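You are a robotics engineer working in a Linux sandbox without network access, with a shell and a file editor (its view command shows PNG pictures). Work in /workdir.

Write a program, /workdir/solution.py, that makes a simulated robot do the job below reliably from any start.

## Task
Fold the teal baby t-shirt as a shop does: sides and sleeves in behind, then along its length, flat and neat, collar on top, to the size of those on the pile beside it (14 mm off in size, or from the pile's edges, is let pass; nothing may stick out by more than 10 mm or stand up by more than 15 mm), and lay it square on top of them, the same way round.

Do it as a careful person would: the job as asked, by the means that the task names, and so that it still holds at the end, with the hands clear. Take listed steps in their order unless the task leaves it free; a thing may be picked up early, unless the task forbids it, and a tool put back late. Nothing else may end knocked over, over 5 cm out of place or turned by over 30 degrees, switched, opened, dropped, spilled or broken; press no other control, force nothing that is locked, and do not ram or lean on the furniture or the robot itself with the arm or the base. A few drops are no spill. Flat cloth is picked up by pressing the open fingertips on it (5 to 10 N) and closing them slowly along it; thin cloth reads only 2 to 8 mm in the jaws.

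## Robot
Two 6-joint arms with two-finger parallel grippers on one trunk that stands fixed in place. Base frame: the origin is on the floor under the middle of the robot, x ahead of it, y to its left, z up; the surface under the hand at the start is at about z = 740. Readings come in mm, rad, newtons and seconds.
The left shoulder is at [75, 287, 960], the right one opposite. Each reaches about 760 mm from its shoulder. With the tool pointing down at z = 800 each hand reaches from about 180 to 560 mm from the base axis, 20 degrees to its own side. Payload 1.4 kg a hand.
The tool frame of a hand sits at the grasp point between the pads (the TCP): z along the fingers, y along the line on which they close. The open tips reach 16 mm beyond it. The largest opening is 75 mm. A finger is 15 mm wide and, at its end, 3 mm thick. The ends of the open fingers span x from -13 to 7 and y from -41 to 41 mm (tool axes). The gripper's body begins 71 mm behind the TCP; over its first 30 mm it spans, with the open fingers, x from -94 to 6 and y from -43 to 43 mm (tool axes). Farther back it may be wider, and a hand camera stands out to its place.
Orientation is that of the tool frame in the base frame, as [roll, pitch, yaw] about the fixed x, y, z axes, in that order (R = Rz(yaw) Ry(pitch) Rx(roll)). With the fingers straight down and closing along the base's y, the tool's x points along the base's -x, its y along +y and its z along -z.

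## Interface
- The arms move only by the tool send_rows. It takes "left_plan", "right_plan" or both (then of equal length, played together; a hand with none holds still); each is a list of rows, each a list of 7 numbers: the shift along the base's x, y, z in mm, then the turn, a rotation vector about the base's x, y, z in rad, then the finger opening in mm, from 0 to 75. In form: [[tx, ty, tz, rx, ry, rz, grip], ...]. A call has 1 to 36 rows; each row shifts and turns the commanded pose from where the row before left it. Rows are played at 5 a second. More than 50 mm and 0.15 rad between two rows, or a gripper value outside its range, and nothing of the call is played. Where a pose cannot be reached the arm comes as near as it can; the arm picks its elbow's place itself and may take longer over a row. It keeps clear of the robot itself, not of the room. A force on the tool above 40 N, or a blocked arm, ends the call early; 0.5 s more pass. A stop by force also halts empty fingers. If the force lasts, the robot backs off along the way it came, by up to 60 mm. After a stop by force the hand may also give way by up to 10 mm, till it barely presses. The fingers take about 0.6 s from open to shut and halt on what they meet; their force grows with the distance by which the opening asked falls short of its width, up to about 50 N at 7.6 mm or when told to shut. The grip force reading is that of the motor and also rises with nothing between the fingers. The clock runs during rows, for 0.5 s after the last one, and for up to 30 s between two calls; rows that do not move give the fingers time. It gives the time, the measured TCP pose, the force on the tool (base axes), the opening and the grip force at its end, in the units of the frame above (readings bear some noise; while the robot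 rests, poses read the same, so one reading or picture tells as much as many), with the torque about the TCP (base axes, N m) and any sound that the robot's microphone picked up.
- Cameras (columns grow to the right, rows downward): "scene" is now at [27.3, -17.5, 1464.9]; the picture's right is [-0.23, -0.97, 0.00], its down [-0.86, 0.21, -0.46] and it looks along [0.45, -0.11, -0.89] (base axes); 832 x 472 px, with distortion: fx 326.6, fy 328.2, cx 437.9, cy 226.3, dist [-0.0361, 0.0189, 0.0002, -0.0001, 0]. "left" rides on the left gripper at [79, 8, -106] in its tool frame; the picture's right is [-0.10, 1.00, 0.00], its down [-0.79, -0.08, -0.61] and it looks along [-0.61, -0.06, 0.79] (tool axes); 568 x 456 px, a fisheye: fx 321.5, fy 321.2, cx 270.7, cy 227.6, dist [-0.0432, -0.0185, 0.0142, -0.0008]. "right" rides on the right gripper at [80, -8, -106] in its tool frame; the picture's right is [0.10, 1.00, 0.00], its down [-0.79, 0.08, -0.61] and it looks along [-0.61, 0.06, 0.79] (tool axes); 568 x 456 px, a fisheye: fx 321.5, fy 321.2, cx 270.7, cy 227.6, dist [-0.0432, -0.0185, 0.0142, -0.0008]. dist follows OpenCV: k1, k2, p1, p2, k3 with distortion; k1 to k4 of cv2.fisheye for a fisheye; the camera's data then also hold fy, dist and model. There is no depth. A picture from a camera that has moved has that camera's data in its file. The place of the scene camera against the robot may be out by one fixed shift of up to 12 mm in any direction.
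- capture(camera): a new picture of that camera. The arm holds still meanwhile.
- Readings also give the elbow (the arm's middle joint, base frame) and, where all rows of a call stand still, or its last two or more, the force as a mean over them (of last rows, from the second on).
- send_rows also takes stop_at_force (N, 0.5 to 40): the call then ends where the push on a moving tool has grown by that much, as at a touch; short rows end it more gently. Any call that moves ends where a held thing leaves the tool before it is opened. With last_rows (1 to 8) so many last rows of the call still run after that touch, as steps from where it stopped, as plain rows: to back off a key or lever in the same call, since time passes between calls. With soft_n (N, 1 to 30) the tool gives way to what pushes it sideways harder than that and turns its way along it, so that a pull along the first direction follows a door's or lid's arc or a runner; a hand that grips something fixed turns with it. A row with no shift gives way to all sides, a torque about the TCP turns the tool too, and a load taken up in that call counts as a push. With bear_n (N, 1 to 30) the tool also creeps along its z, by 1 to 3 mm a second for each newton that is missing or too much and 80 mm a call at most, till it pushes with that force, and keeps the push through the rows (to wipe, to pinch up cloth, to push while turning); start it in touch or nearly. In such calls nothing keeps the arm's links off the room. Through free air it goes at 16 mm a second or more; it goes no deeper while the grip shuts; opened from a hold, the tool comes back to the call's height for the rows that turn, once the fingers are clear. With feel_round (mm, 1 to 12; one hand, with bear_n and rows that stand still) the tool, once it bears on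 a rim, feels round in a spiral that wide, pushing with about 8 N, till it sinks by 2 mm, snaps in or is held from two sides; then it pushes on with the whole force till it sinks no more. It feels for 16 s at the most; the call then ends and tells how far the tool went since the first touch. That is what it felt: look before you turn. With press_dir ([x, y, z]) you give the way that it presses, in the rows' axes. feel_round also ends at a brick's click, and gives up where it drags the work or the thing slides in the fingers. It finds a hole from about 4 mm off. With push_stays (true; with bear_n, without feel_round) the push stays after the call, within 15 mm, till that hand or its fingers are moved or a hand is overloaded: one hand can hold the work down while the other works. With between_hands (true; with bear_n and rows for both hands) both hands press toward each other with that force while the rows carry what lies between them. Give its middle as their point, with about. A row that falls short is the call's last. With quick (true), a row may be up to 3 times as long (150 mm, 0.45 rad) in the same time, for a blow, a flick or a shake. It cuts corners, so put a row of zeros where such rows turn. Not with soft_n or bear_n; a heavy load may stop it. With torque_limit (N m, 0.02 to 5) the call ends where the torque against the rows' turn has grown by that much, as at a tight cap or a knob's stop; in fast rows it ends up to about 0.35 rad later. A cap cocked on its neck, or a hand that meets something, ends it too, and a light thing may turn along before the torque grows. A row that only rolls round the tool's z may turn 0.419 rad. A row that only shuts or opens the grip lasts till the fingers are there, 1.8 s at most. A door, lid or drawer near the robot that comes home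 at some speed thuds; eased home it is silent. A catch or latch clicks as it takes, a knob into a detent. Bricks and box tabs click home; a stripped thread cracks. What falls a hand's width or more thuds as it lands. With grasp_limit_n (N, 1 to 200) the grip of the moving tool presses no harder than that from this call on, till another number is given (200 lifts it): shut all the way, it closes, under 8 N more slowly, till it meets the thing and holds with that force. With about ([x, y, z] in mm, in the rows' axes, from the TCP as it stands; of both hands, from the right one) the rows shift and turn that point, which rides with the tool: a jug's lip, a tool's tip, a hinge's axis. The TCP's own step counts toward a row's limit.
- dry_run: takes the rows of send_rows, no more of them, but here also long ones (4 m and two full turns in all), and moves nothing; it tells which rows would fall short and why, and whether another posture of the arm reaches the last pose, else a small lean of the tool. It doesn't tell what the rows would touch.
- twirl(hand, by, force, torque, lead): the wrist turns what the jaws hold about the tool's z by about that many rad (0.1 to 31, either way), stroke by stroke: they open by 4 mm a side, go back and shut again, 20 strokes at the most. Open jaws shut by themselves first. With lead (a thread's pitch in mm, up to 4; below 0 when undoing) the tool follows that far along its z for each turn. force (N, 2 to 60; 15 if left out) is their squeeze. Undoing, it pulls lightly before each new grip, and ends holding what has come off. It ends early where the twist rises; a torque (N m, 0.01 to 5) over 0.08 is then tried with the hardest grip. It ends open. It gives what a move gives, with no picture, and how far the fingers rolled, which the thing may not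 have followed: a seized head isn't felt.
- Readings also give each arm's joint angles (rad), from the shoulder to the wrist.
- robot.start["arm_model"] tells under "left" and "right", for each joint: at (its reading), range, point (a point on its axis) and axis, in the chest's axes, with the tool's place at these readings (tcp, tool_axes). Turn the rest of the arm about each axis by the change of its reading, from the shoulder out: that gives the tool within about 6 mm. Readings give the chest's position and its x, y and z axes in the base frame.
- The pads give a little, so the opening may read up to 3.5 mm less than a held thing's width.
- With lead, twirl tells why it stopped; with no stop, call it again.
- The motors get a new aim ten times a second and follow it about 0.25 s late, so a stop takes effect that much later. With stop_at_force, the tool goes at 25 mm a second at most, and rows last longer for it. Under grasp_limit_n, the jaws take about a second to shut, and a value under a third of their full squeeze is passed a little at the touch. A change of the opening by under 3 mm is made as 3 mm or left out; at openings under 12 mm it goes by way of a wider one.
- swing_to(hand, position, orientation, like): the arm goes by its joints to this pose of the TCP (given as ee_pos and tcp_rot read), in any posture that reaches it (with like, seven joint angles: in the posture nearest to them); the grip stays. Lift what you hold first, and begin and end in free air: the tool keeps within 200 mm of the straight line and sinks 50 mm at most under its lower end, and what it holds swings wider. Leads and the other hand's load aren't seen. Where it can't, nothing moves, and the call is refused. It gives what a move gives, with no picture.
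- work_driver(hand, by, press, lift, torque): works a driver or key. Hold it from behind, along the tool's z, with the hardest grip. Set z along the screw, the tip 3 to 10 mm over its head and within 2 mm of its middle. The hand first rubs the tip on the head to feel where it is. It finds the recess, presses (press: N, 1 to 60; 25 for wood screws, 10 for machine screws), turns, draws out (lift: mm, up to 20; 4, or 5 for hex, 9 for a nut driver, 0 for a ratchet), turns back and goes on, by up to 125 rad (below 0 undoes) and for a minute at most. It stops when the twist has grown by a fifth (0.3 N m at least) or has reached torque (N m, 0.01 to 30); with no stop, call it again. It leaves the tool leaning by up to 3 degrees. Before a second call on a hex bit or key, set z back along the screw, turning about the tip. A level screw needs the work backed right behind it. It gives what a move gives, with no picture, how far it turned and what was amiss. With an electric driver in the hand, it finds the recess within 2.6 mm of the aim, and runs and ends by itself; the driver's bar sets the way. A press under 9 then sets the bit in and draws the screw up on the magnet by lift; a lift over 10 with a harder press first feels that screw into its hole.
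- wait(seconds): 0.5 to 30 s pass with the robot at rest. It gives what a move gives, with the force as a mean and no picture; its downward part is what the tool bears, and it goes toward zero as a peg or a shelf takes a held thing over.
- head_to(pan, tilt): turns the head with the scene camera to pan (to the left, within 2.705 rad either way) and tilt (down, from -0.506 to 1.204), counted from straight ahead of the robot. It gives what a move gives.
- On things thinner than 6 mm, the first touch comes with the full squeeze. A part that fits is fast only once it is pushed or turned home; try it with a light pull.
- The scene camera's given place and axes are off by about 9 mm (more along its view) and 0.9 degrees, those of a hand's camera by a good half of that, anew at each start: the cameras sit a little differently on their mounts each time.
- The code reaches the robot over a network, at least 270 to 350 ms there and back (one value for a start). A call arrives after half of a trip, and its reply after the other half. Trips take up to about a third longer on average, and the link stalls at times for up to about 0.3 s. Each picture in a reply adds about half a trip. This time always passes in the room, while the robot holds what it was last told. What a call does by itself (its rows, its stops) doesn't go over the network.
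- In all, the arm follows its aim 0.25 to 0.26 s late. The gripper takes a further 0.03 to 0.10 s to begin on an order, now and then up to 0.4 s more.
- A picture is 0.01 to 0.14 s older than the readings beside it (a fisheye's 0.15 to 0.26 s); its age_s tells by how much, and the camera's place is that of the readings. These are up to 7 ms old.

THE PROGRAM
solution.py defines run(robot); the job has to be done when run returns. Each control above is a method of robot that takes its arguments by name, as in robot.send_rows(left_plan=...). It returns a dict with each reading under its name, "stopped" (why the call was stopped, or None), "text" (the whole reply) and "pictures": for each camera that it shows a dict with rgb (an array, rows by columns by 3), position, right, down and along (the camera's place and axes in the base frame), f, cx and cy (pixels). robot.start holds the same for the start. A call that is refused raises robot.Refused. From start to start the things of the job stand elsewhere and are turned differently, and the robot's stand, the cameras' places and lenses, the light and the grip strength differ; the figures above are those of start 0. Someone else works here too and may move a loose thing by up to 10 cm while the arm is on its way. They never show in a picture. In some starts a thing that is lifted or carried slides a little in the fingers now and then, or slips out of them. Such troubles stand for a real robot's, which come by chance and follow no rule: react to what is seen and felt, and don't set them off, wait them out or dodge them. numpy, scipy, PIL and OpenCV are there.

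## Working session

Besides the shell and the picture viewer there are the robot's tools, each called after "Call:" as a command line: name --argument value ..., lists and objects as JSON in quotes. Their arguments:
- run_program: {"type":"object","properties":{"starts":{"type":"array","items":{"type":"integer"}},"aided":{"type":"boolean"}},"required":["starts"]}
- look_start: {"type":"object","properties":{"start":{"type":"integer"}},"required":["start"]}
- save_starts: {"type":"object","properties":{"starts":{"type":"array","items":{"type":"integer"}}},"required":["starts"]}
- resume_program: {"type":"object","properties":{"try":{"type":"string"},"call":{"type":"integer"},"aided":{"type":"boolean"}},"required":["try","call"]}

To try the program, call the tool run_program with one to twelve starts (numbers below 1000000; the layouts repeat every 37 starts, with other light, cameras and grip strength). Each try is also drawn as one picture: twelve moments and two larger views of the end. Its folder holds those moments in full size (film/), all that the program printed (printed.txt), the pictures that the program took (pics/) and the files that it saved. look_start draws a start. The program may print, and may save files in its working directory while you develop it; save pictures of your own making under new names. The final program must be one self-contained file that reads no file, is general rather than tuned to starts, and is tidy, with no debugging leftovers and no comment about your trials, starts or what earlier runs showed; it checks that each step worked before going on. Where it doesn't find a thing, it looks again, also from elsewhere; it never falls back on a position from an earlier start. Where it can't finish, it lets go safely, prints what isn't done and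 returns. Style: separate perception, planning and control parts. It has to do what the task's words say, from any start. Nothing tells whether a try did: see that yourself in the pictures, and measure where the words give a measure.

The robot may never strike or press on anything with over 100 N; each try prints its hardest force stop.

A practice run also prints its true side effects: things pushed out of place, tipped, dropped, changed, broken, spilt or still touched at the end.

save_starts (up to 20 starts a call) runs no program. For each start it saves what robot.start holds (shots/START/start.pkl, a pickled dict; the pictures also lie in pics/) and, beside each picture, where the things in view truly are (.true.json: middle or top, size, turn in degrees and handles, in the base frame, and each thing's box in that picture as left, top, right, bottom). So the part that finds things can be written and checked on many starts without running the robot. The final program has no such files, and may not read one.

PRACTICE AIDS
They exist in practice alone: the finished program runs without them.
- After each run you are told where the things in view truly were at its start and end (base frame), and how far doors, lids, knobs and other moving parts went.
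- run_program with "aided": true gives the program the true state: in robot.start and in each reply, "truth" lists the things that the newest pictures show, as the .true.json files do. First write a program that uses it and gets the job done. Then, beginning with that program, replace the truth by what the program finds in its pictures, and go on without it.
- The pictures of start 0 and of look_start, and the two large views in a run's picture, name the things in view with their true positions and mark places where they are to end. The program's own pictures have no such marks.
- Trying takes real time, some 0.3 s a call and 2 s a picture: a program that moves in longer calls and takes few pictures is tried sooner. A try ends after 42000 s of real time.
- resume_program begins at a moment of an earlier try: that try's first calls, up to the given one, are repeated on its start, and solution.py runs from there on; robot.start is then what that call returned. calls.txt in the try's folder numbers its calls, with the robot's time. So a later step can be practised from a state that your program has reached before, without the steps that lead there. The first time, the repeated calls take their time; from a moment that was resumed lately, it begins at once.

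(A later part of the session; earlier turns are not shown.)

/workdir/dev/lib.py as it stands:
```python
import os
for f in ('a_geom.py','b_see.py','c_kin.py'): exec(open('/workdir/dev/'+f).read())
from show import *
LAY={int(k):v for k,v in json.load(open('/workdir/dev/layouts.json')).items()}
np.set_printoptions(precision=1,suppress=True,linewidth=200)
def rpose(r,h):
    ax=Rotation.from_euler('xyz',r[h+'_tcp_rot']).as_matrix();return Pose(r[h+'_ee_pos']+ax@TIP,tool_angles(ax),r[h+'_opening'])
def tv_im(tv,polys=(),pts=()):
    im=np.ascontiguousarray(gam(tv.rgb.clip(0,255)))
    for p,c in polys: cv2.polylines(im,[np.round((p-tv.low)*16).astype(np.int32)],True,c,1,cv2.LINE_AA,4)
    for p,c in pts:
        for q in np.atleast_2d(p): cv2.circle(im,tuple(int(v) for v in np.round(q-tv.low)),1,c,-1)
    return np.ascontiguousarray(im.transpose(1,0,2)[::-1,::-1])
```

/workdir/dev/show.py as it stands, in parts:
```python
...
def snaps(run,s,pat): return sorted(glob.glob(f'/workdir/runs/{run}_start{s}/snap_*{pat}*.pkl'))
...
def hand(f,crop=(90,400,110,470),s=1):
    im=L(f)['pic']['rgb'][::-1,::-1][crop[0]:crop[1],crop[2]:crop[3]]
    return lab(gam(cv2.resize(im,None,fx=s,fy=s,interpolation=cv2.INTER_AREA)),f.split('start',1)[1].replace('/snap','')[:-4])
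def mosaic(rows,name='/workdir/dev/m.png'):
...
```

Call:
run_program --starts '[0,2,3,12,24,6,23,11,1,14,30,9]' --aided true

```text
start 0: the program crashed; ended at 21 s after 11 calls; force stops 0; side effects: none; picture: runs/009_start0/film.png
truly, at the start (base frame, mm): teal baby t-shirt middle [453.0, -36.0, 742.0], its own corners (two of the hem, then the upper outer ends) [[268.0, -168.0, 742.0], [273.0, 101.0, 745.0], [544.0, 171.0, 743.0], [537.0, -247.0, 743.0]], the middle of its top edge [613.0, -39.0, 742.0], 100% lying open; larder left door middle [398.0, -525.0, 998.0], turned to 0.0 degrees (shut 0.0, open 98.0); folded yellow baby t-shirt middle [490.0, 307.0, 770.0], turned -97.0 degrees; folded white baby t-shirt middle [487.0, 304.0, 750.0], turned -100.0 degrees
truly, at the end (base frame, mm): teal baby t-shirt middle [452.0, -34.0, 743.0], its own corners (two of the hem, then the upper outer ends) [[271.0, -168.0, 742.0], [270.0, 101.0, 744.0], [508.0, 119.0, 773.0], [543.0, -238.0, 742.0]], the middle of its top edge [610.0, -29.0, 742.0], 100% lying open; folded yellow baby t-shirt middle [490.0, 307.0, 770.0], turned -97.0 degrees; folded white baby t-shirt middle [487.0, 304.0, 750.0], turned -100.0 degrees; larder left door middle [398.0, -525.0, 998.0], turned to 0.0 degrees (shut 0.0, open 98.0)
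truly, parts that move: larder left door turns from 0 (shut) to 98 (open) degrees: 0 at the start, 0 to 0 on the way, 0 at the end
Traceback (most recent call last):
  File "solution.py", line 859, in run
    job.length(job.sides())
               ~~~~~~~~~^^
  File "solution.py", line 725, in sides
    must(arms.play({h: self.cuff_move(h, F, grab)[0][1:]}))
    ~~~~^^^^^^^^^^^^^^^^^^^^^^^^^^^^^^^^^^^^^^^^^^^^^^^^^^^
  File "solution.py", line 524, in must
    raise Trouble('stopped')
<run_path>.Trouble: stopped

start 2: the program crashed; ended at 54 s after 30 calls; force stops 1, the hardest at 45 N; side effects: baby tee is still touched; picture: runs/009_start2/film.png
truly, at the start (base frame, mm): teal baby t-shirt middle [362.0, -51.0, 742.0], its own corners (two of the hem, then the upper outer ends) [[184.0, -192.0, 742.0], [175.0, 77.0, 745.0], [442.0, 161.0, 743.0], [456.0, -257.0, 743.0]], the middle of its top edge [522.0, -45.0, 742.0], 100% lying open; folded yellow baby t-shirt middle [388.0, 292.0, 770.0], turned -68.0 degrees; folded white baby t-shirt middle [383.0, 299.0, 750.0], turned -71.0 degrees; larder left door middle [298.0, -525.0, 998.0], turned to 0.0 degrees (shut 0.0, open 98.0)
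truly, at the end (base frame, mm): teal baby t-shirt middle [363.0, -68.0, 742.0], its own corners (two of the hem, then the upper outer ends) [[178.0, -197.0, 742.0], [186.0, 72.0, 744.0], [453.0, 137.0, 741.0], [446.0, -273.0, 747.0]], the middle of its top edge [522.0, -72.0, 742.0], 100% lying open; folded yellow baby t-shirt middle [388.0, 292.0, 770.0], turned -68.0 degrees; folded white baby t-shirt middle [383.0, 299.0, 750.0], turned -71.0 degrees; larder left door middle [298.0, -525.0, 998.0], turned to 0.0 degrees (shut 0.0, open 98.0)
truly, parts that move: larder left door turns from 0 (shut) to 98 (open) degrees: 0 at the start, 0 to 0 on the way, 0 at the end
Traceback (most recent call last):
  File "solution.py", line 859, in run
    job.length(job.sides())
               ~~~~~~~~~^^
  File "solution.py", line 724, in sides
    self.take({h: grab}, SHIRT, F)
    ~~~~~~~~~^^^^^^^^^^^^^^^^^^^^^
  File "solution.py", line 655, in take
    must(arms.play({h: [p.moved(shift[h]) for p in c[1:]] + [c[-1].moved(shift[h] + 0.3 * grabs[h].inward)] for h, c in closing.items()}, **DOWN))
    ~~~~^^^^^^^^^^^^^^^^^^^^^^^^^^^^^^^^^^^^^^^^^^^^^^^^^^^^^^^^^^^^^^^^^^^^^^^^^^^^^^^^^^^^^^^^^^^^^^^^^^^^^^^^^^^^^^^^^^^^^^^^^^^^^^^^^^^^^^^^^^
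  File "solution.py", line 524, in must
    raise Trouble('stopped')
<run_path>.Trouble: stopped

start 3: the program crashed; ended at 78 s after 43 calls; force stops 1, the hardest at 48 N; side effects: none; picture: runs/009_start3/film.png
truly, at the start (base frame, mm): teal baby t-shirt middle [417.0, 7.0, 742.0], its own corners (two of the hem, then the upper outer ends) [[229.0, -121.0, 742.0], [240.0, 148.0, 745.0], [512.0, 212.0, 743.0], [496.0, -206.0, 743.0]], the middle of its top edge [577.0, 0.0, 742.0], 100% lying open; folded yellow baby t-shirt middle [378.0, 339.0, 770.0], turned -94.0 degrees; folded white baby t-shirt middle [374.0, 338.0, 750.0], turned -96.0 degrees; larder left door middle [348.0, -475.0, 998.0], turned to 0.0 degrees (shut 0.0, open 98.0)
truly, at the end (base frame, mm): teal baby t-shirt middle [440.0, 3.0, 742.0], its own corners (two of the hem, then the upper outer ends) [[252.0, -121.0, 742.0], [266.0, 145.0, 745.0], [533.0, 204.0, 741.0], [514.0, -209.0, 743.0]], the middle of its top edge [600.0, -6.0, 742.0], 100% lying open; folded yellow baby t-shirt middle [378.0, 339.0, 770.0], turned -94.0 degrees; folded white baby t-shirt middle [374.0, 338.0, 750.0], turned -96.0 degrees; larder left door middle [348.0, -475.0, 998.0], turned to 0.0 degrees (shut 0.0, open 98.0)
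truly, parts that move: larder left door turns from 0 (shut) to 98 (open) degrees: 0 at the start, 0 to 0 on the way, 0 at the end
Traceback (most recent call last):
  File "solution.py", line 859, in run
    job.length(job.sides())
    ~~~~~~~~~~^^^^^^^^^^^^^
  File "solution.py", line 759, in length
    self.take(grabs, seen.points, WORLD, 26)
    ~~~~~~~~~^^^^^^^^^^^^^^^^^^^^^^^^^^^^^^^
  File "solution.py", line 651, in take
    must(arms.play({h: [arms.aim[h]] * 6 for h in grabs}, **DOWN))
    ~~~~^^^^^^^^^^^^^^^^^^^^^^^^^^^^^^^^^^^^^^^^^^^^^^^^^^^^^^^^^^
  File "solution.py", line 524, in must
    raise Trouble('stopped')
<run_path>.Trouble: stopped

start 12: the program crashed; ended at 39 s after 23 calls; force stops 1, the hardest at 43 N; side effects: baby tee is still touched; picture: runs/009_start12/film.png
truly, at the start (base frame, mm): teal baby t-shirt middle [466.0, 46.0, 742.0], its own corners (two of the hem, then the upper outer ends) [[294.0, -102.0, 742.0], [274.0, 167.0, 745.0], [537.0, 261.0, 743.0], [569.0, -156.0, 743.0]], the middle of its top edge [626.0, 58.0, 742.0], 100% lying open; folded yellow baby t-shirt middle [349.0, 367.0, 770.0], turned -68.0 degrees; folded white baby t-shirt middle [345.0, 374.0, 750.0], turned -70.0 degrees; larder left door middle [348.0, -425.0, 998.0], turned to 0.0 degrees (shut 0.0, open 98.0)
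truly, at the end (base frame, mm): teal baby t-shirt middle [465.0, 46.0, 742.0], its own corners (two of the hem, then the upper outer ends) [[294.0, -102.0, 742.0], [274.0, 167.0, 744.0], [534.0, 260.0, 743.0], [569.0, -155.0, 742.0]], the middle of its top edge [625.0, 59.0, 742.0], 100% lying open; folded yellow baby t-shirt middle [349.0, 367.0, 770.0], turned -68.0 degrees; folded white baby t-shirt middle [345.0, 374.0, 750.0], turned -70.0 degrees; larder left door middle [348.0, -425.0, 998.0], turned to 0.0 degrees (shut 0.0, open 98.0)
truly, parts that move: larder left door turns from 0 (shut) to 98 (open) degrees: 0 at the start, 0 to 0 on the way, 0 at the end
Traceback (most recent call last):
  File "solution.py", line 859, in run
    job.length(job.sides())
               ~~~~~~~~~^^
  File "solution.py", line 724, in sides
    self.take({h: grab}, SHIRT, F)
    ~~~~~~~~~^^^^^^^^^^^^^^^^^^^^^
  File "solution.py", line 655, in take
    must(arms.play({h: [p.moved(shift[h]) for p in c[1:]] + [c[-1].moved(shift[h] + 0.3 * grabs[h].inward)] for h, c in closing.items()}, **DOWN))
    ~~~~^^^^^^^^^^^^^^^^^^^^^^^^^^^^^^^^^^^^^^^^^^^^^^^^^^^^^^^^^^^^^^^^^^^^^^^^^^^^^^^^^^^^^^^^^^^^^^^^^^^^^^^^^^^^^^^^^^^^^^^^^^^^^^^^^^^^^^^^^^
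  File "solution.py", line 524, in must
    raise Trouble('stopped')
<run_path>.Trouble: stopped

start 24: the program crashed; ended at 40 s after 23 calls; force stops 1, the hardest at 43 N; side effects: baby tee is still touched; picture: runs/009_start24/film.png
truly, at the start (base frame, mm): teal baby t-shirt middle [488.0, 102.0, 742.0], its own corners (two of the hem, then the upper outer ends) [[295.0, -18.0, 742.0], [317.0, 250.0, 745.0], [592.0, 303.0, 743.0], [559.0, -114.0, 743.0]], the middle of its top edge [648.0, 89.0, 742.0], 100% lying open; larder left door middle [448.0, -375.0, 998.0], turned to 0.0 degrees (shut 0.0, open 98.0); folded yellow baby t-shirt middle [457.0, 469.0, 770.0], turned -84.0 degrees; folded white baby t-shirt middle [455.0, 475.0, 750.0], turned -86.0 degrees
truly, at the end (base frame, mm): teal baby t-shirt middle [486.0, 101.0, 742.0], its own corners (two of the hem, then the upper outer ends) [[295.0, -18.0, 742.0], [317.0, 250.0, 744.0], [587.0, 301.0, 744.0], [556.0, -114.0, 742.0]], the middle of its top edge [645.0, 88.0, 742.0], 100% lying open; folded yellow baby t-shirt middle [457.0, 469.0, 770.0], turned -84.0 degrees; folded white baby t-shirt middle [455.0, 475.0, 750.0], turned -86.0 degrees; larder left door middle [448.0, -375.0, 998.0], turned to 0.0 degrees (shut 0.0, open 98.0); rice box middle [509.0, -468.0, 575.0], turned -94.0 degrees
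truly, parts that move: larder left door turns from 0 (shut) to 98 (open) degrees: 0 at the start, 0 to 0 on the way, 0 at the end
Traceback (most recent call last):
  File "solution.py", line 859, in run
    job.length(job.sides())
               ~~~~~~~~~^^
  File "solution.py", line 724, in sides
    self.take({h: grab}, SHIRT, F)
    ~~~~~~~~~^^^^^^^^^^^^^^^^^^^^^
  File "solution.py", line 655, in take
    must(arms.play({h: [p.moved(shift[h]) for p in c[1:]] + [c[-1].moved(shift[h] + 0.3 * grabs[h].inward)] for h, c in closing.items()}, **DOWN))
    ~~~~^^^^^^^^^^^^^^^^^^^^^^^^^^^^^^^^^^^^^^^^^^^^^^^^^^^^^^^^^^^^^^^^^^^^^^^^^^^^^^^^^^^^^^^^^^^^^^^^^^^^^^^^^^^^^^^^^^^^^^^^^^^^^^^^^^^^^^^^^^
  File "solution.py", line 524, in must
    raise Trouble('stopped')
<run_path>.Trouble: stopped

start 6: the program crashed; ended at 76 s after 43 calls; force stops 1, the hardest at 40 N; side effects: baby tee is still touched; picture: runs/009_start6/film.png
truly, at the start (base frame, mm): teal baby t-shirt middle [424.0, 41.0, 742.0], its own corners (two of the hem, then the upper outer ends) [[240.0, -92.0, 742.0], [243.0, 178.0, 745.0], [514.0, 249.0, 743.0], [509.0, -169.0, 743.0]], the middle of its top edge [584.0, 39.0, 742.0], 100% lying open; folded yellow baby t-shirt middle [418.0, 396.0, 770.0], turned -58.0 degrees; folded white baby t-shirt middle [412.0, 398.0, 750.0], turned -60.0 degrees; larder left door middle [348.0, -425.0, 998.0], turned to 0.0 degrees (shut 0.0, open 98.0)
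truly, at the end (base frame, mm): teal baby t-shirt middle [430.0, 26.0, 748.0], its own corners (two of the hem, then the upper outer ends) [[243.0, -7.0, 747.0], [303.0, 156.0, 749.0], [508.0, -40.0, 753.0], [486.0, 61.0, 750.0]], the middle of its top edge [589.0, 8.0, 742.0], 54% lying open; folded white baby t-shirt middle [412.0, 398.0, 750.0], turned -60.0 degrees; folded yellow baby t-shirt middle [418.0, 396.0, 770.0], turned -58.0 degrees
truly, parts that move: larder left door turns from 0 (shut) to 98 (open) degrees: 0 at the start, 0 to 0 on the way, 0 at the end
Traceback (most recent call last):
  File "solution.py", line 859, in run
    job.length(job.sides())
    ~~~~~~~~~~^^^^^^^^^^^^^
  File "solution.py", line 759, in length
    self.take(grabs, seen.points, WORLD, 26)
    ~~~~~~~~~^^^^^^^^^^^^^^^^^^^^^^^^^^^^^^^
  File "solution.py", line 651, in take
    must(arms.play({h: [arms.aim[h]] * 6 for h in grabs}, **DOWN))
    ~~~~^^^^^^^^^^^^^^^^^^^^^^^^^^^^^^^^^^^^^^^^^^^^^^^^^^^^^^^^^^
  File "solution.py", line 524, in must
    raise Trouble('stopped')
<run_path>.Trouble: stopped

start 23: the program crashed; ended at 100 s after 54 calls; force stops 1, the hardest at 42 N; side effects: baby tee is still touched; picture: runs/009_start23/film.png
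truly, at the start (base frame, mm): teal baby t-shirt middle [533.0, 48.0, 742.0], its own corners (two of the hem, then the upper outer ends) [[340.0, -72.0, 742.0], [362.0, 197.0, 745.0], [637.0, 249.0, 743.0], [603.0, -168.0, 743.0]], the middle of its top edge [693.0, 35.0, 742.0], 100% lying open; folded yellow baby t-shirt middle [439.0, 404.0, 770.0], turned -100.0 degrees; folded white baby t-shirt middle [436.0, 400.0, 750.0], turned -102.0 degrees; larder left door middle [448.0, -425.0, 998.0], turned to 0.0 degrees (shut 0.0, open 98.0)
truly, at the end (base frame, mm): teal baby t-shirt middle [414.0, 62.0, 751.0], its own corners (two of the hem, then the upper outer ends) [[453.0, 6.0, 753.0], [484.0, 89.0, 759.0], [424.0, 4.0, 748.0], [461.0, 113.0, 754.0]], the middle of its top edge [524.0, 49.0, 742.0], 33% lying open; larder left door middle [448.0, -425.0, 998.0], turned to 0.0 degrees (shut 0.0, open 98.0); folded yellow baby t-shirt middle [439.0, 404.0, 770.0], turned -100.0 degrees
truly, parts that move: larder left door turns from 0 (shut) to 98 (open) degrees: 0 at the start, 0 to 0 on the way, 0 at the end
Traceback (most recent call last):
  File "solution.py", line 860, in run
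    job.carry()
    ~~~~~~~~~^^
  File "solution.py", line 823, in carry
    self.take({h: grab}, seen.points, WORLD, 36, 10)
    ~~~~~~~~~^^^^^^^^^^^^^^^^^^^^^^^^^^^^^^^^^^^^^^^
  File "solution.py", line 655, in take
    must(arms.play({h: [p.moved(shift[h]) for p in c[1:]] + [c[-1].moved(shift[h] + 0.3 * grabs[h].inward)] for h, c in closing.items()}, **DOWN))
    ~~~~^^^^^^^^^^^^^^^^^^^^^^^^^^^^^^^^^^^^^^^^^^^^^^^^^^^^^^^^^^^^^^^^^^^^^^^^^^^^^^^^^^^^^^^^^^^^^^^^^^^^^^^^^^^^^^^^^^^^^^^^^^^^^^^^^^^^^^^^^^
  File "solution.py", line 524, in must
    raise Trouble('stopped')
<run_path>.Trouble: stopped

start 11: the program crashed; ended at 56 s after 30 calls; force stops 1, the hardest at 50 N; side effects: none; picture: runs/009_start11/film.png
truly, at the start (base frame, mm): teal baby t-shirt middle [364.0, -22.0, 742.0], its own corners (two of the hem, then the upper outer ends) [[175.0, -148.0, 742.0], [188.0, 121.0, 745.0], [461.0, 182.0, 743.0], [441.0, -235.0, 743.0]], the middle of its top edge [524.0, -30.0, 742.0], 100% lying open; folded yellow baby t-shirt middle [304.0, 364.0, 770.0], turned -104.0 degrees; folded white baby t-shirt middle [301.0, 360.0, 750.0], turned -107.0 degrees; larder left door middle [298.0, -475.0, 998.0], turned to 0.0 degrees (shut 0.0, open 98.0)
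truly, at the end (base frame, mm): teal baby t-shirt middle [473.0, -22.0, 742.0], its own corners (two of the hem, then the upper outer ends) [[283.0, -143.0, 742.0], [300.0, 123.0, 744.0], [572.0, 180.0, 743.0], [545.0, -235.0, 742.0]], the middle of its top edge [633.0, -32.0, 742.0], 100% lying open; folded yellow baby t-shirt middle [304.0, 364.0, 770.0], turned -104.0 degrees; folded white baby t-shirt middle [301.0, 360.0, 750.0], turned -107.0 degrees; larder left door middle [298.0, -475.0, 998.0], turned to 0.0 degrees (shut 0.0, open 98.0)
truly, parts that move: larder left door turns from 0 (shut) to 98 (open) degrees: 0 at the start, 0 to 0 on the way, 0 at the end
Traceback (most recent call last):
  File "solution.py", line 859, in run
    job.length(job.sides())
               ~~~~~~~~~^^
  File "solution.py", line 724, in sides
    self.take({h: grab}, SHIRT, F)
    ~~~~~~~~~^^^^^^^^^^^^^^^^^^^^^
  File "solution.py", line 655, in take
    must(arms.play({h: [p.moved(shift[h]) for p in c[1:]] + [c[-1].moved(shift[h] + 0.3 * grabs[h].inward)] for h, c in closing.items()}, **DOWN))
    ~~~~^^^^^^^^^^^^^^^^^^^^^^^^^^^^^^^^^^^^^^^^^^^^^^^^^^^^^^^^^^^^^^^^^^^^^^^^^^^^^^^^^^^^^^^^^^^^^^^^^^^^^^^^^^^^^^^^^^^^^^^^^^^^^^^^^^^^^^^^^^
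  File "solution.py", line 524, in must
    raise Trouble('stopped')
<run_path>.Trouble: stopped

start 1: the program crashed; ended at 80 s after 46 calls; force stops 1, the hardest at 45 N; side effects: baby tee is still touched; picture: runs/009_start1/film.png
truly, at the start (base frame, mm): teal baby t-shirt middle [377.0, 37.0, 742.0], its own corners (two of the hem, then the upper outer ends) [[196.0, -100.0, 742.0], [193.0, 169.0, 745.0], [462.0, 247.0, 743.0], [467.0, -171.0, 743.0]], the middle of its top edge [537.0, 39.0, 742.0], 100% lying open; folded yellow baby t-shirt middle [379.0, 389.0, 770.0], turned -116.0 degrees; folded white baby t-shirt middle [377.0, 391.0, 750.0], turned -118.0 degrees; larder left door middle [348.0, -425.0, 998.0], turned to 0.0 degrees (shut 0.0, open 98.0)
truly, at the end (base frame, mm): teal baby t-shirt middle [433.0, 11.0, 744.0], its own corners (two of the hem, then the upper outer ends) [[255.0, -104.0, 742.0], [289.0, 149.0, 747.0], [532.0, -3.0, 753.0], [524.0, -172.0, 743.0]], the middle of its top edge [589.0, 39.0, 742.0], 82% lying open; folded yellow baby t-shirt middle [379.0, 389.0, 770.0], turned -116.0 degrees; folded white baby t-shirt middle [377.0, 391.0, 750.0], turned -118.0 degrees; larder left door middle [348.0, -425.0, 998.0], turned to 0.0 degrees (shut 0.0, open 98.0)
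truly, parts that move: larder left door turns from 0 (shut) to 98 (open) degrees: 0 at the start, 0 to 0 on the way, 0 at the end
Traceback (most recent call last):
  File "solution.py", line 859, in run
    job.length(job.sides())
    ~~~~~~~~~~^^^^^^^^^^^^^
  File "solution.py", line 759, in length
    self.take(grabs, seen.points, WORLD, 26)
    ~~~~~~~~~^^^^^^^^^^^^^^^^^^^^^^^^^^^^^^^
  File "solution.py", line 655, in take
    must(arms.play({h: [p.moved(shift[h]) for p in c[1:]] + [c[-1].moved(shift[h] + 0.3 * grabs[h].inward)] for h, c in closing.items()}, **DOWN))
    ~~~~^^^^^^^^^^^^^^^^^^^^^^^^^^^^^^^^^^^^^^^^^^^^^^^^^^^^^^^^^^^^^^^^^^^^^^^^^^^^^^^^^^^^^^^^^^^^^^^^^^^^^^^^^^^^^^^^^^^^^^^^^^^^^^^^^^^^^^^^^^
  File "solution.py", line 524, in must
    raise Trouble('stopped')
<run_path>.Trouble: stopped

start 14: the program crashed; ended at 60 s after 35 calls; force stops 1, the hardest at 47 N; side effects: baby tee is still touched; picture: runs/009_start14/film.png
truly, at the start (base frame, mm): teal baby t-shirt middle [460.0, -58.0, 742.0], its own corners (two of the hem, then the upper outer ends) [[295.0, -214.0, 742.0], [263.0, 54.0, 745.0], [521.0, 160.0, 743.0], [572.0, -255.0, 743.0]], the middle of its top edge [619.0, -38.0, 742.0], 100% lying open; folded yellow baby t-shirt middle [468.0, 322.0, 770.0], turned -79.0 degrees; folded white baby t-shirt middle [465.0, 330.0, 750.0], turned -81.0 degrees; larder left door middle [398.0, -525.0, 998.0], turned to 0.0 degrees (shut 0.0, open 98.0)
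truly, at the end (base frame, mm): teal baby t-shirt middle [459.0, -60.0, 743.0], its own corners (two of the hem, then the upper outer ends) [[294.0, -213.0, 742.0], [264.0, 54.0, 743.0], [520.0, 155.0, 741.0], [564.0, -255.0, 743.0]], the middle of its top edge [618.0, -43.0, 742.0], 100% lying open; folded white baby t-shirt middle [465.0, 330.0, 750.0], turned -81.0 degrees; folded yellow baby t-shirt middle [468.0, 322.0, 770.0], turned -79.0 degrees; larder left door middle [398.0, -525.0, 998.0], turned to 0.0 degrees (shut 0.0, open 98.0)
truly, parts that move: larder left door turns from 0 (shut) to 98 (open) degrees: 0 at the start, 0 to 0 on the way, 0 at the end
Traceback (most recent call last):
  File "solution.py", line 859, in run
    job.length(job.sides())
    ~~~~~~~~~~^^^^^^^^^^^^^
  File "solution.py", line 759, in length
    self.take(grabs, seen.points, WORLD, 26)
    ~~~~~~~~~^^^^^^^^^^^^^^^^^^^^^^^^^^^^^^^
  File "solution.py", line 655, in take
    must(arms.play({h: [p.moved(shift[h]) for p in c[1:]] + [c[-1].moved(shift[h] + 0.3 * grabs[h].inward)] for h, c in closing.items()}, **DOWN))
    ~~~~^^^^^^^^^^^^^^^^^^^^^^^^^^^^^^^^^^^^^^^^^^^^^^^^^^^^^^^^^^^^^^^^^^^^^^^^^^^^^^^^^^^^^^^^^^^^^^^^^^^^^^^^^^^^^^^^^^^^^^^^^^^^^^^^^^^^^^^^^^
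  File "solution.py", line 524, in must
    raise Trouble('stopped')
<run_path>.Trouble: stopped

start 30: the program crashed; ended at 67 s after 39 calls; force stops 1, the hardest at 40 N; side effects: none; picture: runs/009_start30/film.png
truly, at the start (base frame, mm): teal baby t-shirt middle [522.0, 39.0, 742.0], its own corners (two of the hem, then the upper outer ends) [[330.0, -82.0, 742.0], [350.0, 186.0, 745.0], [624.0, 241.0, 743.0], [594.0, -176.0, 743.0]], the middle of its top edge [682.0, 27.0, 742.0], 100% lying open; folded yellow baby t-shirt middle [549.0, 410.0, 770.0], turned -95.0 degrees; larder left door middle [448.0, -425.0, 998.0], turned to 0.0 degrees (shut 0.0, open 98.0); folded white baby t-shirt middle [546.0, 409.0, 750.0], turned -98.0 degrees
truly, at the end (base frame, mm): teal baby t-shirt middle [521.0, 38.0, 742.0], its own corners (two of the hem, then the upper outer ends) [[330.0, -82.0, 742.0], [350.0, 186.0, 744.0], [622.0, 240.0, 743.0], [594.0, -176.0, 743.0]], the middle of its top edge [682.0, 27.0, 742.0], 100% lying open; folded yellow baby t-shirt middle [549.0, 410.0, 770.0], turned -95.0 degrees; folded white baby t-shirt middle [546.0, 409.0, 750.0], turned -98.0 degrees; larder left door middle [448.0, -425.0, 998.0], turned to 0.0 degrees (shut 0.0, open 98.0)
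truly, parts that move: larder left door turns from 0 (shut) to 98 (open) degrees: 0 at the start, 0 to 0 on the way, 0 at the end
Traceback (most recent call last):
  File "solution.py", line 859, in run
    job.length(job.sides())
    ~~~~~~~~~~^^^^^^^^^^^^^
  File "solution.py", line 759, in length
    self.take(grabs, seen.points, WORLD, 26)
    ~~~~~~~~~^^^^^^^^^^^^^^^^^^^^^^^^^^^^^^^
  File "solution.py", line 655, in take
    must(arms.play({h: [p.moved(shift[h]) for p in c[1:]] + [c[-1].moved(shift[h] + 0.3 * grabs[h].inward)] for h, c in closing.items()}, **DOWN))
    ~~~~^^^^^^^^^^^^^^^^^^^^^^^^^^^^^^^^^^^^^^^^^^^^^^^^^^^^^^^^^^^^^^^^^^^^^^^^^^^^^^^^^^^^^^^^^^^^^^^^^^^^^^^^^^^^^^^^^^^^^^^^^^^^^^^^^^^^^^^^^^
  File "solution.py", line 524, in must
    raise Trouble('stopped')
<run_path>.Trouble: stopped

start 9: the program ran to its end; ended at 143 s after 78 calls; force stops 0; side effects: none; picture: runs/009_start9/film.png
truly, at the start (base frame, mm): teal baby t-shirt middle [362.0, 3.0, 742.0], its own corners (two of the hem, then the upper outer ends) [[191.0, -146.0, 742.0], [169.0, 122.0, 745.0], [432.0, 219.0, 743.0], [466.0, -198.0, 743.0]], the middle of its top edge [522.0, 17.0, 742.0], 100% lying open; folded yellow baby t-shirt middle [413.0, 352.0, 770.0], turned -62.0 degrees; folded white baby t-shirt middle [407.0, 356.0, 750.0], turned -64.0 degrees; larder left door middle [298.0, -475.0, 998.0], turned to -0.0 degrees (shut 0.0, open 98.0)
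truly, at the end (base frame, mm): teal baby t-shirt middle [369.0, 358.0, 778.0], its own corners (two of the hem, then the upper outer ends) [[252.0, 488.0, 746.0], [309.0, 409.0, 746.0], [420.0, 340.0, 781.0], [332.0, 460.0, 756.0]], the middle of its top edge [486.0, 344.0, 782.0], 42% lying open; folded yellow baby t-shirt middle [413.0, 352.0, 770.0], turned -62.0 degrees; folded white baby t-shirt middle [407.0, 356.0, 750.0], turned -64.0 degrees; larder left door middle [298.0, -475.0, 998.0], turned to -0.0 degrees (shut 0.0, open 98.0)
truly, parts that move: larder left door turns from 0 (shut) to 98 (open) degrees: -0 at the start, -0 to -0 on the way, -0 at the end
```

```bash
cd /workdir/runs; for s in 0 2 3 12 24 6 23 11 1 14 30; do echo "== $s"; grep -v -E "TRUE|offset" 009_start$s/log.txt | tail -4 | cut -c1-330 | sed 's/bear_n,press_dir/B/'; done
```

```text
== 0
 t14.8 w37 n7 B |l tip [493 150 741] err [ 0.4  0.6 -11.5] r[ 0 -0 -0] F [ 4 0 10] op 31.9 
 t17.7 w66 n9 B |l tip [498 135 740] err [ -0.2  0.4 -10.3] r[-1 0 -0] F [-7 2 6] op 1.3 
 t20.6 w115 n12 |l tip [499 46 828] err [-3.1 98.5 72.7] r[-13 21 10] F [ 5 -3 0] op 0.0 stopped in row 6 (left hand): the held thing left the tool; the commanded pose is now the measured one
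      ['stopped in row 6 (left hand): the held thing left the tool; the commanded pose is now the measured one']
== 2
 t49.2 w164 n4 |r tip [ 423 -242 758] err [-1.8 -0.7 5.5] r[-0 0 -0] F [-2 0 2] op 31.9 
 t51.5 w178 n7 B |r tip [ 422 -242 745] err [-2.1 -0.7 -7.8] r[-0 0 -0] F [-7 -0 20] op 31.9 
 t54.0 w218 n9 B |r tip [ 423 -247 748] err [ -8.1 -20.3 -2.1] r[-11  4 -0] F [-1 -1 6] op 4.3 stopped in row 6 (right hand): the force on the tool passed its limit at 45 N (the readings are from after the stop); the commanded pose is now the measured one
      ['stops so far: 1, the hardest at 45 N', 'stopped in row 6 (right hand): the force on the tool passed its limit at 45 N (the readings are from after the stop); the commanded pose is now the measured one']
== 3
   align right [-11.6  -9.7   2.9] turn -1.9 share 100 scale 98
 t75.8 w273 n4 |l tip [261 143 754] err [-1.3 3.5 -2.5] r[0 0 0] F [0 0 3] op 34.6 |r tip [ 250 -105 762] err [ 0.3 -0.3 5.7] r[-0 -0 -0] F [-1 -0 3] op 35.1 
 t77.9 w280 n7 B |l tip [261 142 745] err [ -1.7  2.9 -11.6] r[-0 0 0] F [-2 3 17] op 34.6 |r tip [ 250 -105 749] err [-0.4 -0.8 -7.9] r[-0 0 -0] F [-5 -7 15] op 35.1 stopped in row 6 (right hand): the force on the tool passed its limit at 48 N (the readings are from after the stop); the commanded pose is now the 
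      ['stops so far: 1, the hardest at 48 N', 'stopped in row 6 (right hand): the force on the tool passed its limit at 48 N (the readings are from after the stop); the commanded pose is now the measured one']
== 12
 t33.9 w124 n4 |r tip [ 518 -140 754] err [ 0.3 -1.6 0.6] r[-0 0 0] F [-3 -2 3] op 31.9 
 t36.0 w132 n7 B |r tip [ 518 -141 749] err [ 0.5 -2.1 -4.3] r[-0 0 -0] F [-0 2 8] op 31.9 
 t38.3 w149 n9 B |r tip [ 517 -142 748] err [ -8.6 -17.1 -2.1] r[-8 4 -0] F [1 1 3] op 10.5 stopped in row 5 (right hand): the force on the tool passed its limit at 43 N (the readings are from after the stop); the commanded pose is now the measured one
      ['stops so far: 1, the hardest at 43 N', 'stopped in row 5 (right hand): the force on the tool passed its limit at 43 N (the readings are from after the stop); the commanded pose is now the measured one']
== 24
 t35.1 w128 n4 |r tip [514 -82 754] err [-0.5 0.2 1.5] r[-0 -0 0] F [1 1 2] op 32.0 
 t37.2 w148 n7 B |r tip [514 -81 746] err [-0.9 0.7 -6.6] r[-0 -0 0] F [-1 0 10] op 32.0 
 t40.3 w192 n9 B |r tip [512 -83 748] err [ -9.9 -14.9 -2.1] r[-4 2 0] F [ 2 -0 -1] op 0.0 stopped in row 8 (right hand): the force on the tool passed its limit at 43 N (the readings are from after the stop); the commanded pose is now the measured one
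      ['the right forearm leant on something, up to 7 N', 'stops so far: 1, the hardest at 43 N', 'stopped in row 8 (right hand): the force on the tool passed its limit at 43 N (the readings are from after the stop); the commanded pose is now the measured one']
== 6
   align right [ 8.1 13.7  1. ] turn -1.0 share 76 scale 94
 t74.6 w445 n4 |l tip [244 118 755] err [-0.8 1.9 1.3] r[-0 0 -0] F [1 2 4] op 35.0 |r tip [255 -15 760] err [-0.9 -0.6 5.9] r[-0 -0 -0] F [-1 -0 2] op 34.9 
 t76.2 w460 n7 B |l tip [244 118 749] err [-1.3 1.7 -5 ] r[-0 0 -0] F [2 1 5] op 35.0 |r tip [254 -15 753] err [-1.4 -0.7 -1.6] r[-0 -0 -0] F [-0 0 -3] op 34.9 stopped in row 4 (left hand): the force on the tool passed its limit at 40 N (the readings are from after the stop); the commanded pose is now the measured
      ['stops so far: 1, the hardest at 40 N', 'stopped in row 4 (left hand): the force on the tool passed its limit at 40 N (the readings are from after the stop); the commanded pose is now the measured one']
== 23
 t95.0 w600 n4 |l tip [333 67 762] err [-0.6 -2.5 4.7] r[-0 -0 1] F [0 1 3] op 47.6 
 t97.0 w616 n7 B |l tip [333 67 746] err [ -0.5 -2.6 -11.1] r[-0 -0 1] F [-0 1 2] op 47.6 
 t99.3 w643 n11 B |l tip [334 68 742] err [-21.5  3.4 -9 ] r[ 6 23 0] F [-4 -1 4] op 20.9 stopped in row 5 (left hand): the force on the tool passed its limit at 42 N (the readings are from after the stop); the commanded pose is now the measured one
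      ['stops so far: 1, the hardest at 42 N', 'stopped in row 5 (left hand): the force on the tool passed its limit at 42 N (the readings are from after the stop); the commanded pose is now the measured one']
== 11
 t51.0 w222 n4 |r tip [ 464 -199 750] err [-0.6 -1 -2.5] r[0 1 0] F [ 0 -1 2] op 31.9 
 t53.1 w233 n7 B |r tip [ 464 -202 739] err [ 0.2 -3.4 -13.1] r[-1 0 0] F [-9 -0 14] op 32.1 
 t55.6 w249 n9 B |r tip [ 458 -211 740] err [-16.3 -24.5 -10.2] r[-10  5 -1] F [-1 1 5] op 10.4 stopped in row 6 (right hand): the force on the tool passed its limit at 50 N (the readings are from after the stop); the commanded pose is now the measured one
      ['stops so far: 1, the hardest at 50 N', 'stopped in row 6 (right hand): the force on the tool passed its limit at 50 N (the readings are from after the stop); the commanded pose is now the measured one']
== 1
 t74.4 w361 n4 |l tip [231 86 754] err [-0.1 1.7 -2.7] r[-0 0 -0] F [-0 -0 4] op 34.6 |r tip [255 -93 756] err [ 0.9 -1.5 4.8] r[-0 0 -0] F [-0 -0 3] op 35.0 
 t76.5 w377 n7 B |l tip [232 87 750] err [ 0.4 1.9 -6.8] r[-0 -0 0] F [ 2 -2 -2] op 34.6 |r tip [253 -94 741] err [-0.4 -2.7 -9.7] r[-0 0 -0] F [-9 -8 31] op 34.9 
 t79.3 w400 n9 B |l tip [234 88 744] err [-14.7  0.4 -8.8] r[-0 5 -0] F [-6 -0 9] op 12.6 |r tip [262 -94 746] err [-9.4 -0.8 -1.4] r[ 1 5 -0] F [ 1 0 -3] op 12.8 stopped in row 5 (left hand): the force on the tool passed its limit at 45 N (the readings are from after the stop); the commanded pose is now the measu
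      ['stops so far: 1, the hardest at 45 N', 'stopped in row 5 (left hand): the force on the tool passed its limit at 45 N (the readings are from after the stop); the commanded pose is now the measured one']
== 14
 t55.3 w250 n4 |l tip [263 17 756] err [1.1 1.5 2.2] r[ 0 0 -0] F [-0 0 2] op 35.3 |r tip [ 294 -196 765] err [-1.8 0.3 5.3] r[-0 0 -0] F [-1 -0 3] op 35.1 
 t57.3 w260 n7 B |l tip [263 17 755] err [1 1.7 1 ] r[ 0 0 -0] F [-1 2 2] op 35.3 |r tip [ 294 -195 750] err [-2.2 0.8 -9.1] r[ 0 0 -0] F [-4 -2 15] op 35.1 
 t60.0 w287 n9 B |l tip [261 18 750] err [-18.5  0.3  0 ] r[-0 9 -0] F [-8 7 16] op 12.5 |r tip [ 285 -196 752] err [-28.3 -1.9 -4.2] r[-0 9 -1] F [-1 -4 13] op 17.5 stopped in row 5 (right hand): the force on the tool passed its limit at 47 N (the readings are from after the stop); the commanded pose is now the m
      ['stops so far: 1, the hardest at 47 N', 'stopped in row 5 (right hand): the force on the tool passed its limit at 47 N (the readings are from after the stop); the commanded pose is now the measured one']
== 30
 t62.1 w208 n5 |l tip [348 177 754] err [ 0.5 -0.1 2.8] r[0 0 0] F [0 0 1] op 35.0 |r tip [331 -99 750] err [ 1.1 -1.6 4.8] r[-0 0 -1] F [ 0 -0 2] op 35.2 
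 t64.1 w215 n7 B |l tip [347 176 742] err [-0.3 -0.9 -9.7] r[-0 0 0] F [-4 5 20] op 35.0 |r tip [331 -99 731] err [ 0.5 -1.2 -13.8] r[-0 -0 -0] F [-3 -2 7] op 35.2 
 t66.7 w229 n9 B |l tip [351 176 742] err [-13.7 -0.1 -5.7] r[ 0 10 0] F [-2 -1 -0] op 17.2 |r tip [333 -99 727] err [-15.2  0.1 -14.4] r[ 1 9 -0] F [-2 -0 2] op 16.5 stopped in row 4 (right hand): the force on the tool passed its limit at 40 N (the readings are from after the stop); the commanded pose is now the 
      ['stops so far: 1, the hardest at 40 N', 'stopped in row 4 (right hand): the force on the tool passed its limit at 40 N (the readings are from after the stop); the commanded pose is now the measured one']
```

```bash
cd /workdir/dev; cat > t.py <<'E'
from lib import *
rows=[]
for group in ((0,12),(24,14),(30,6),(23,9),(1,3)):
    r=[]
    for s in group:
        n=0
        fs=snaps('009',s,'press_left')[:1]+snaps('009',s,'shut_left')[:1]+snaps('009',s,'_over_left')[:1]
        ims=[hand(f,(170,370,185,395)) for f in fs]
        while len(ims)<3: ims.append(np.zeros_like(ims[0]))
        r+=ims
    rows.append(r)
mosaic(rows)
E
python3 t.py; cd ../runs; for s in 0 12 24 14 30 6 23 9 1 3 2 11; do echo -n "$s: "; grep -E "^ t.*press_dir" 009_start$s/log.txt | grep -v "op 2[345]\.[0-9] *$" | head -2 | sed 's/.*tip//; s/r\[[^]]*\]//' | tr '\n' ' '; echo; done; grep -h "^sli" 009_start*/log.txt | tr '\n' ';'
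```

```text
0:  [493 150 741] err [ 0.4  0.6 -11.5]  F [ 4 0 10] op 31.9   [498 135 740] err [ -0.2  0.4 -10.3]  F [-7 2 6] op 1.3  
12:  [491 239 745] err [-1.4 -0.6 -8.9]  F [-2 0 9] op 31.9   [496 225 744] err [-4.1 -0.8 -5.7]  F [-6 0 6] op 0.0  
24:  [541 287 743] err [-0.2 1.4 -9.8]  F [ 3 -1 8] op 32.0   [544 270 742] err [-1.3 0.3 -8.1]  F [-1 1 6] op 0.0  
14:  [476 134 743] err [ 0.4 0.9 -9.6]  F [0 0 8] op 31.9   [480 119 745] err [-3.3 0.8 -5.4]  F [-7 2 6] op 0.0  
30:  [574 227 741] err [ 0.7  0 -11.8]  F [-8 1 9] op 31.9   [576 224 740] err [ 2.9 12.8 -10.4]  F [-1 9 10] op 0.0  
6:  [478 224 742] err [-0.1 -0.3 -9.8]  F [0 0 7] op 32.0   [478 219 745] err [-6  9.4 -5.2]  F [-2 9 12] op 6.0  
23:  [587 232 740] err [ -1  -1.2 -11.7]  F [2 0 9] op 31.9   [591 225 741] err [ 2.6 7.5 -9.3]  F [-6 4 8] op 2.3  
9:  [456 205 745] err [ 0.4 -0.5 -7.5]  F [4 1 9] op 31.9   [460 189 745] err [-2.9 -1.6 -4.9]  F [-1 1 6] op 1.5  
1:  [468 216 747] err [ 0.1 -0.4 -6.9]  F [-4 -0 8] op 31.8   [469 200 748] err [-3.9 -0.8 -2.1]  F [-5 2 7] op 1.4  
3:  [483 190 746] err [-1.2 2.8 -7.2]  F [-0 0 7] op 31.9   [486 173 745] err [-3.4 1.2 -4.8]  F [-6 1 6] op 0.0  
2:  [394 139 741] err [ -0.3 -0.7 -11 ]  F [-2 1 9] op 31.9   [398 124 742] err [-2.4 -0.6 -8.4]  F [-1 2 6] op 0.0  
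11:  [517 168 741] err [ -0.5  1.2 -11.7]  F [-0 -1 10] op 31.9   [522 155 742] err [-0.2 3.1 -7.8]  F [1 1 1] op 0.0  
slide left 50.8 [-0.4 27.5  0. ];slid [54.4 -5.4] -0.1 92.7;slide right 99.4 [-0.  43.5  0. ];slid [109.9   7.2] -0.9 81.0;slide right 26.6 [-0.3 41.3  0. ];slid [0.5 0.1] -0.0 92.1;slide left 16.0 [-2.3 30.7  0. ];slid [22.5 -0.1] -0.5 89.2;slide left 5.4 [ 7.1 28.   0. ];slid [ 9.9 -0.5] -0.7 93.9;slide right 65.8 [10.1 34.   0. ];slid [78.9  3.1] 1.0 91.0;
```

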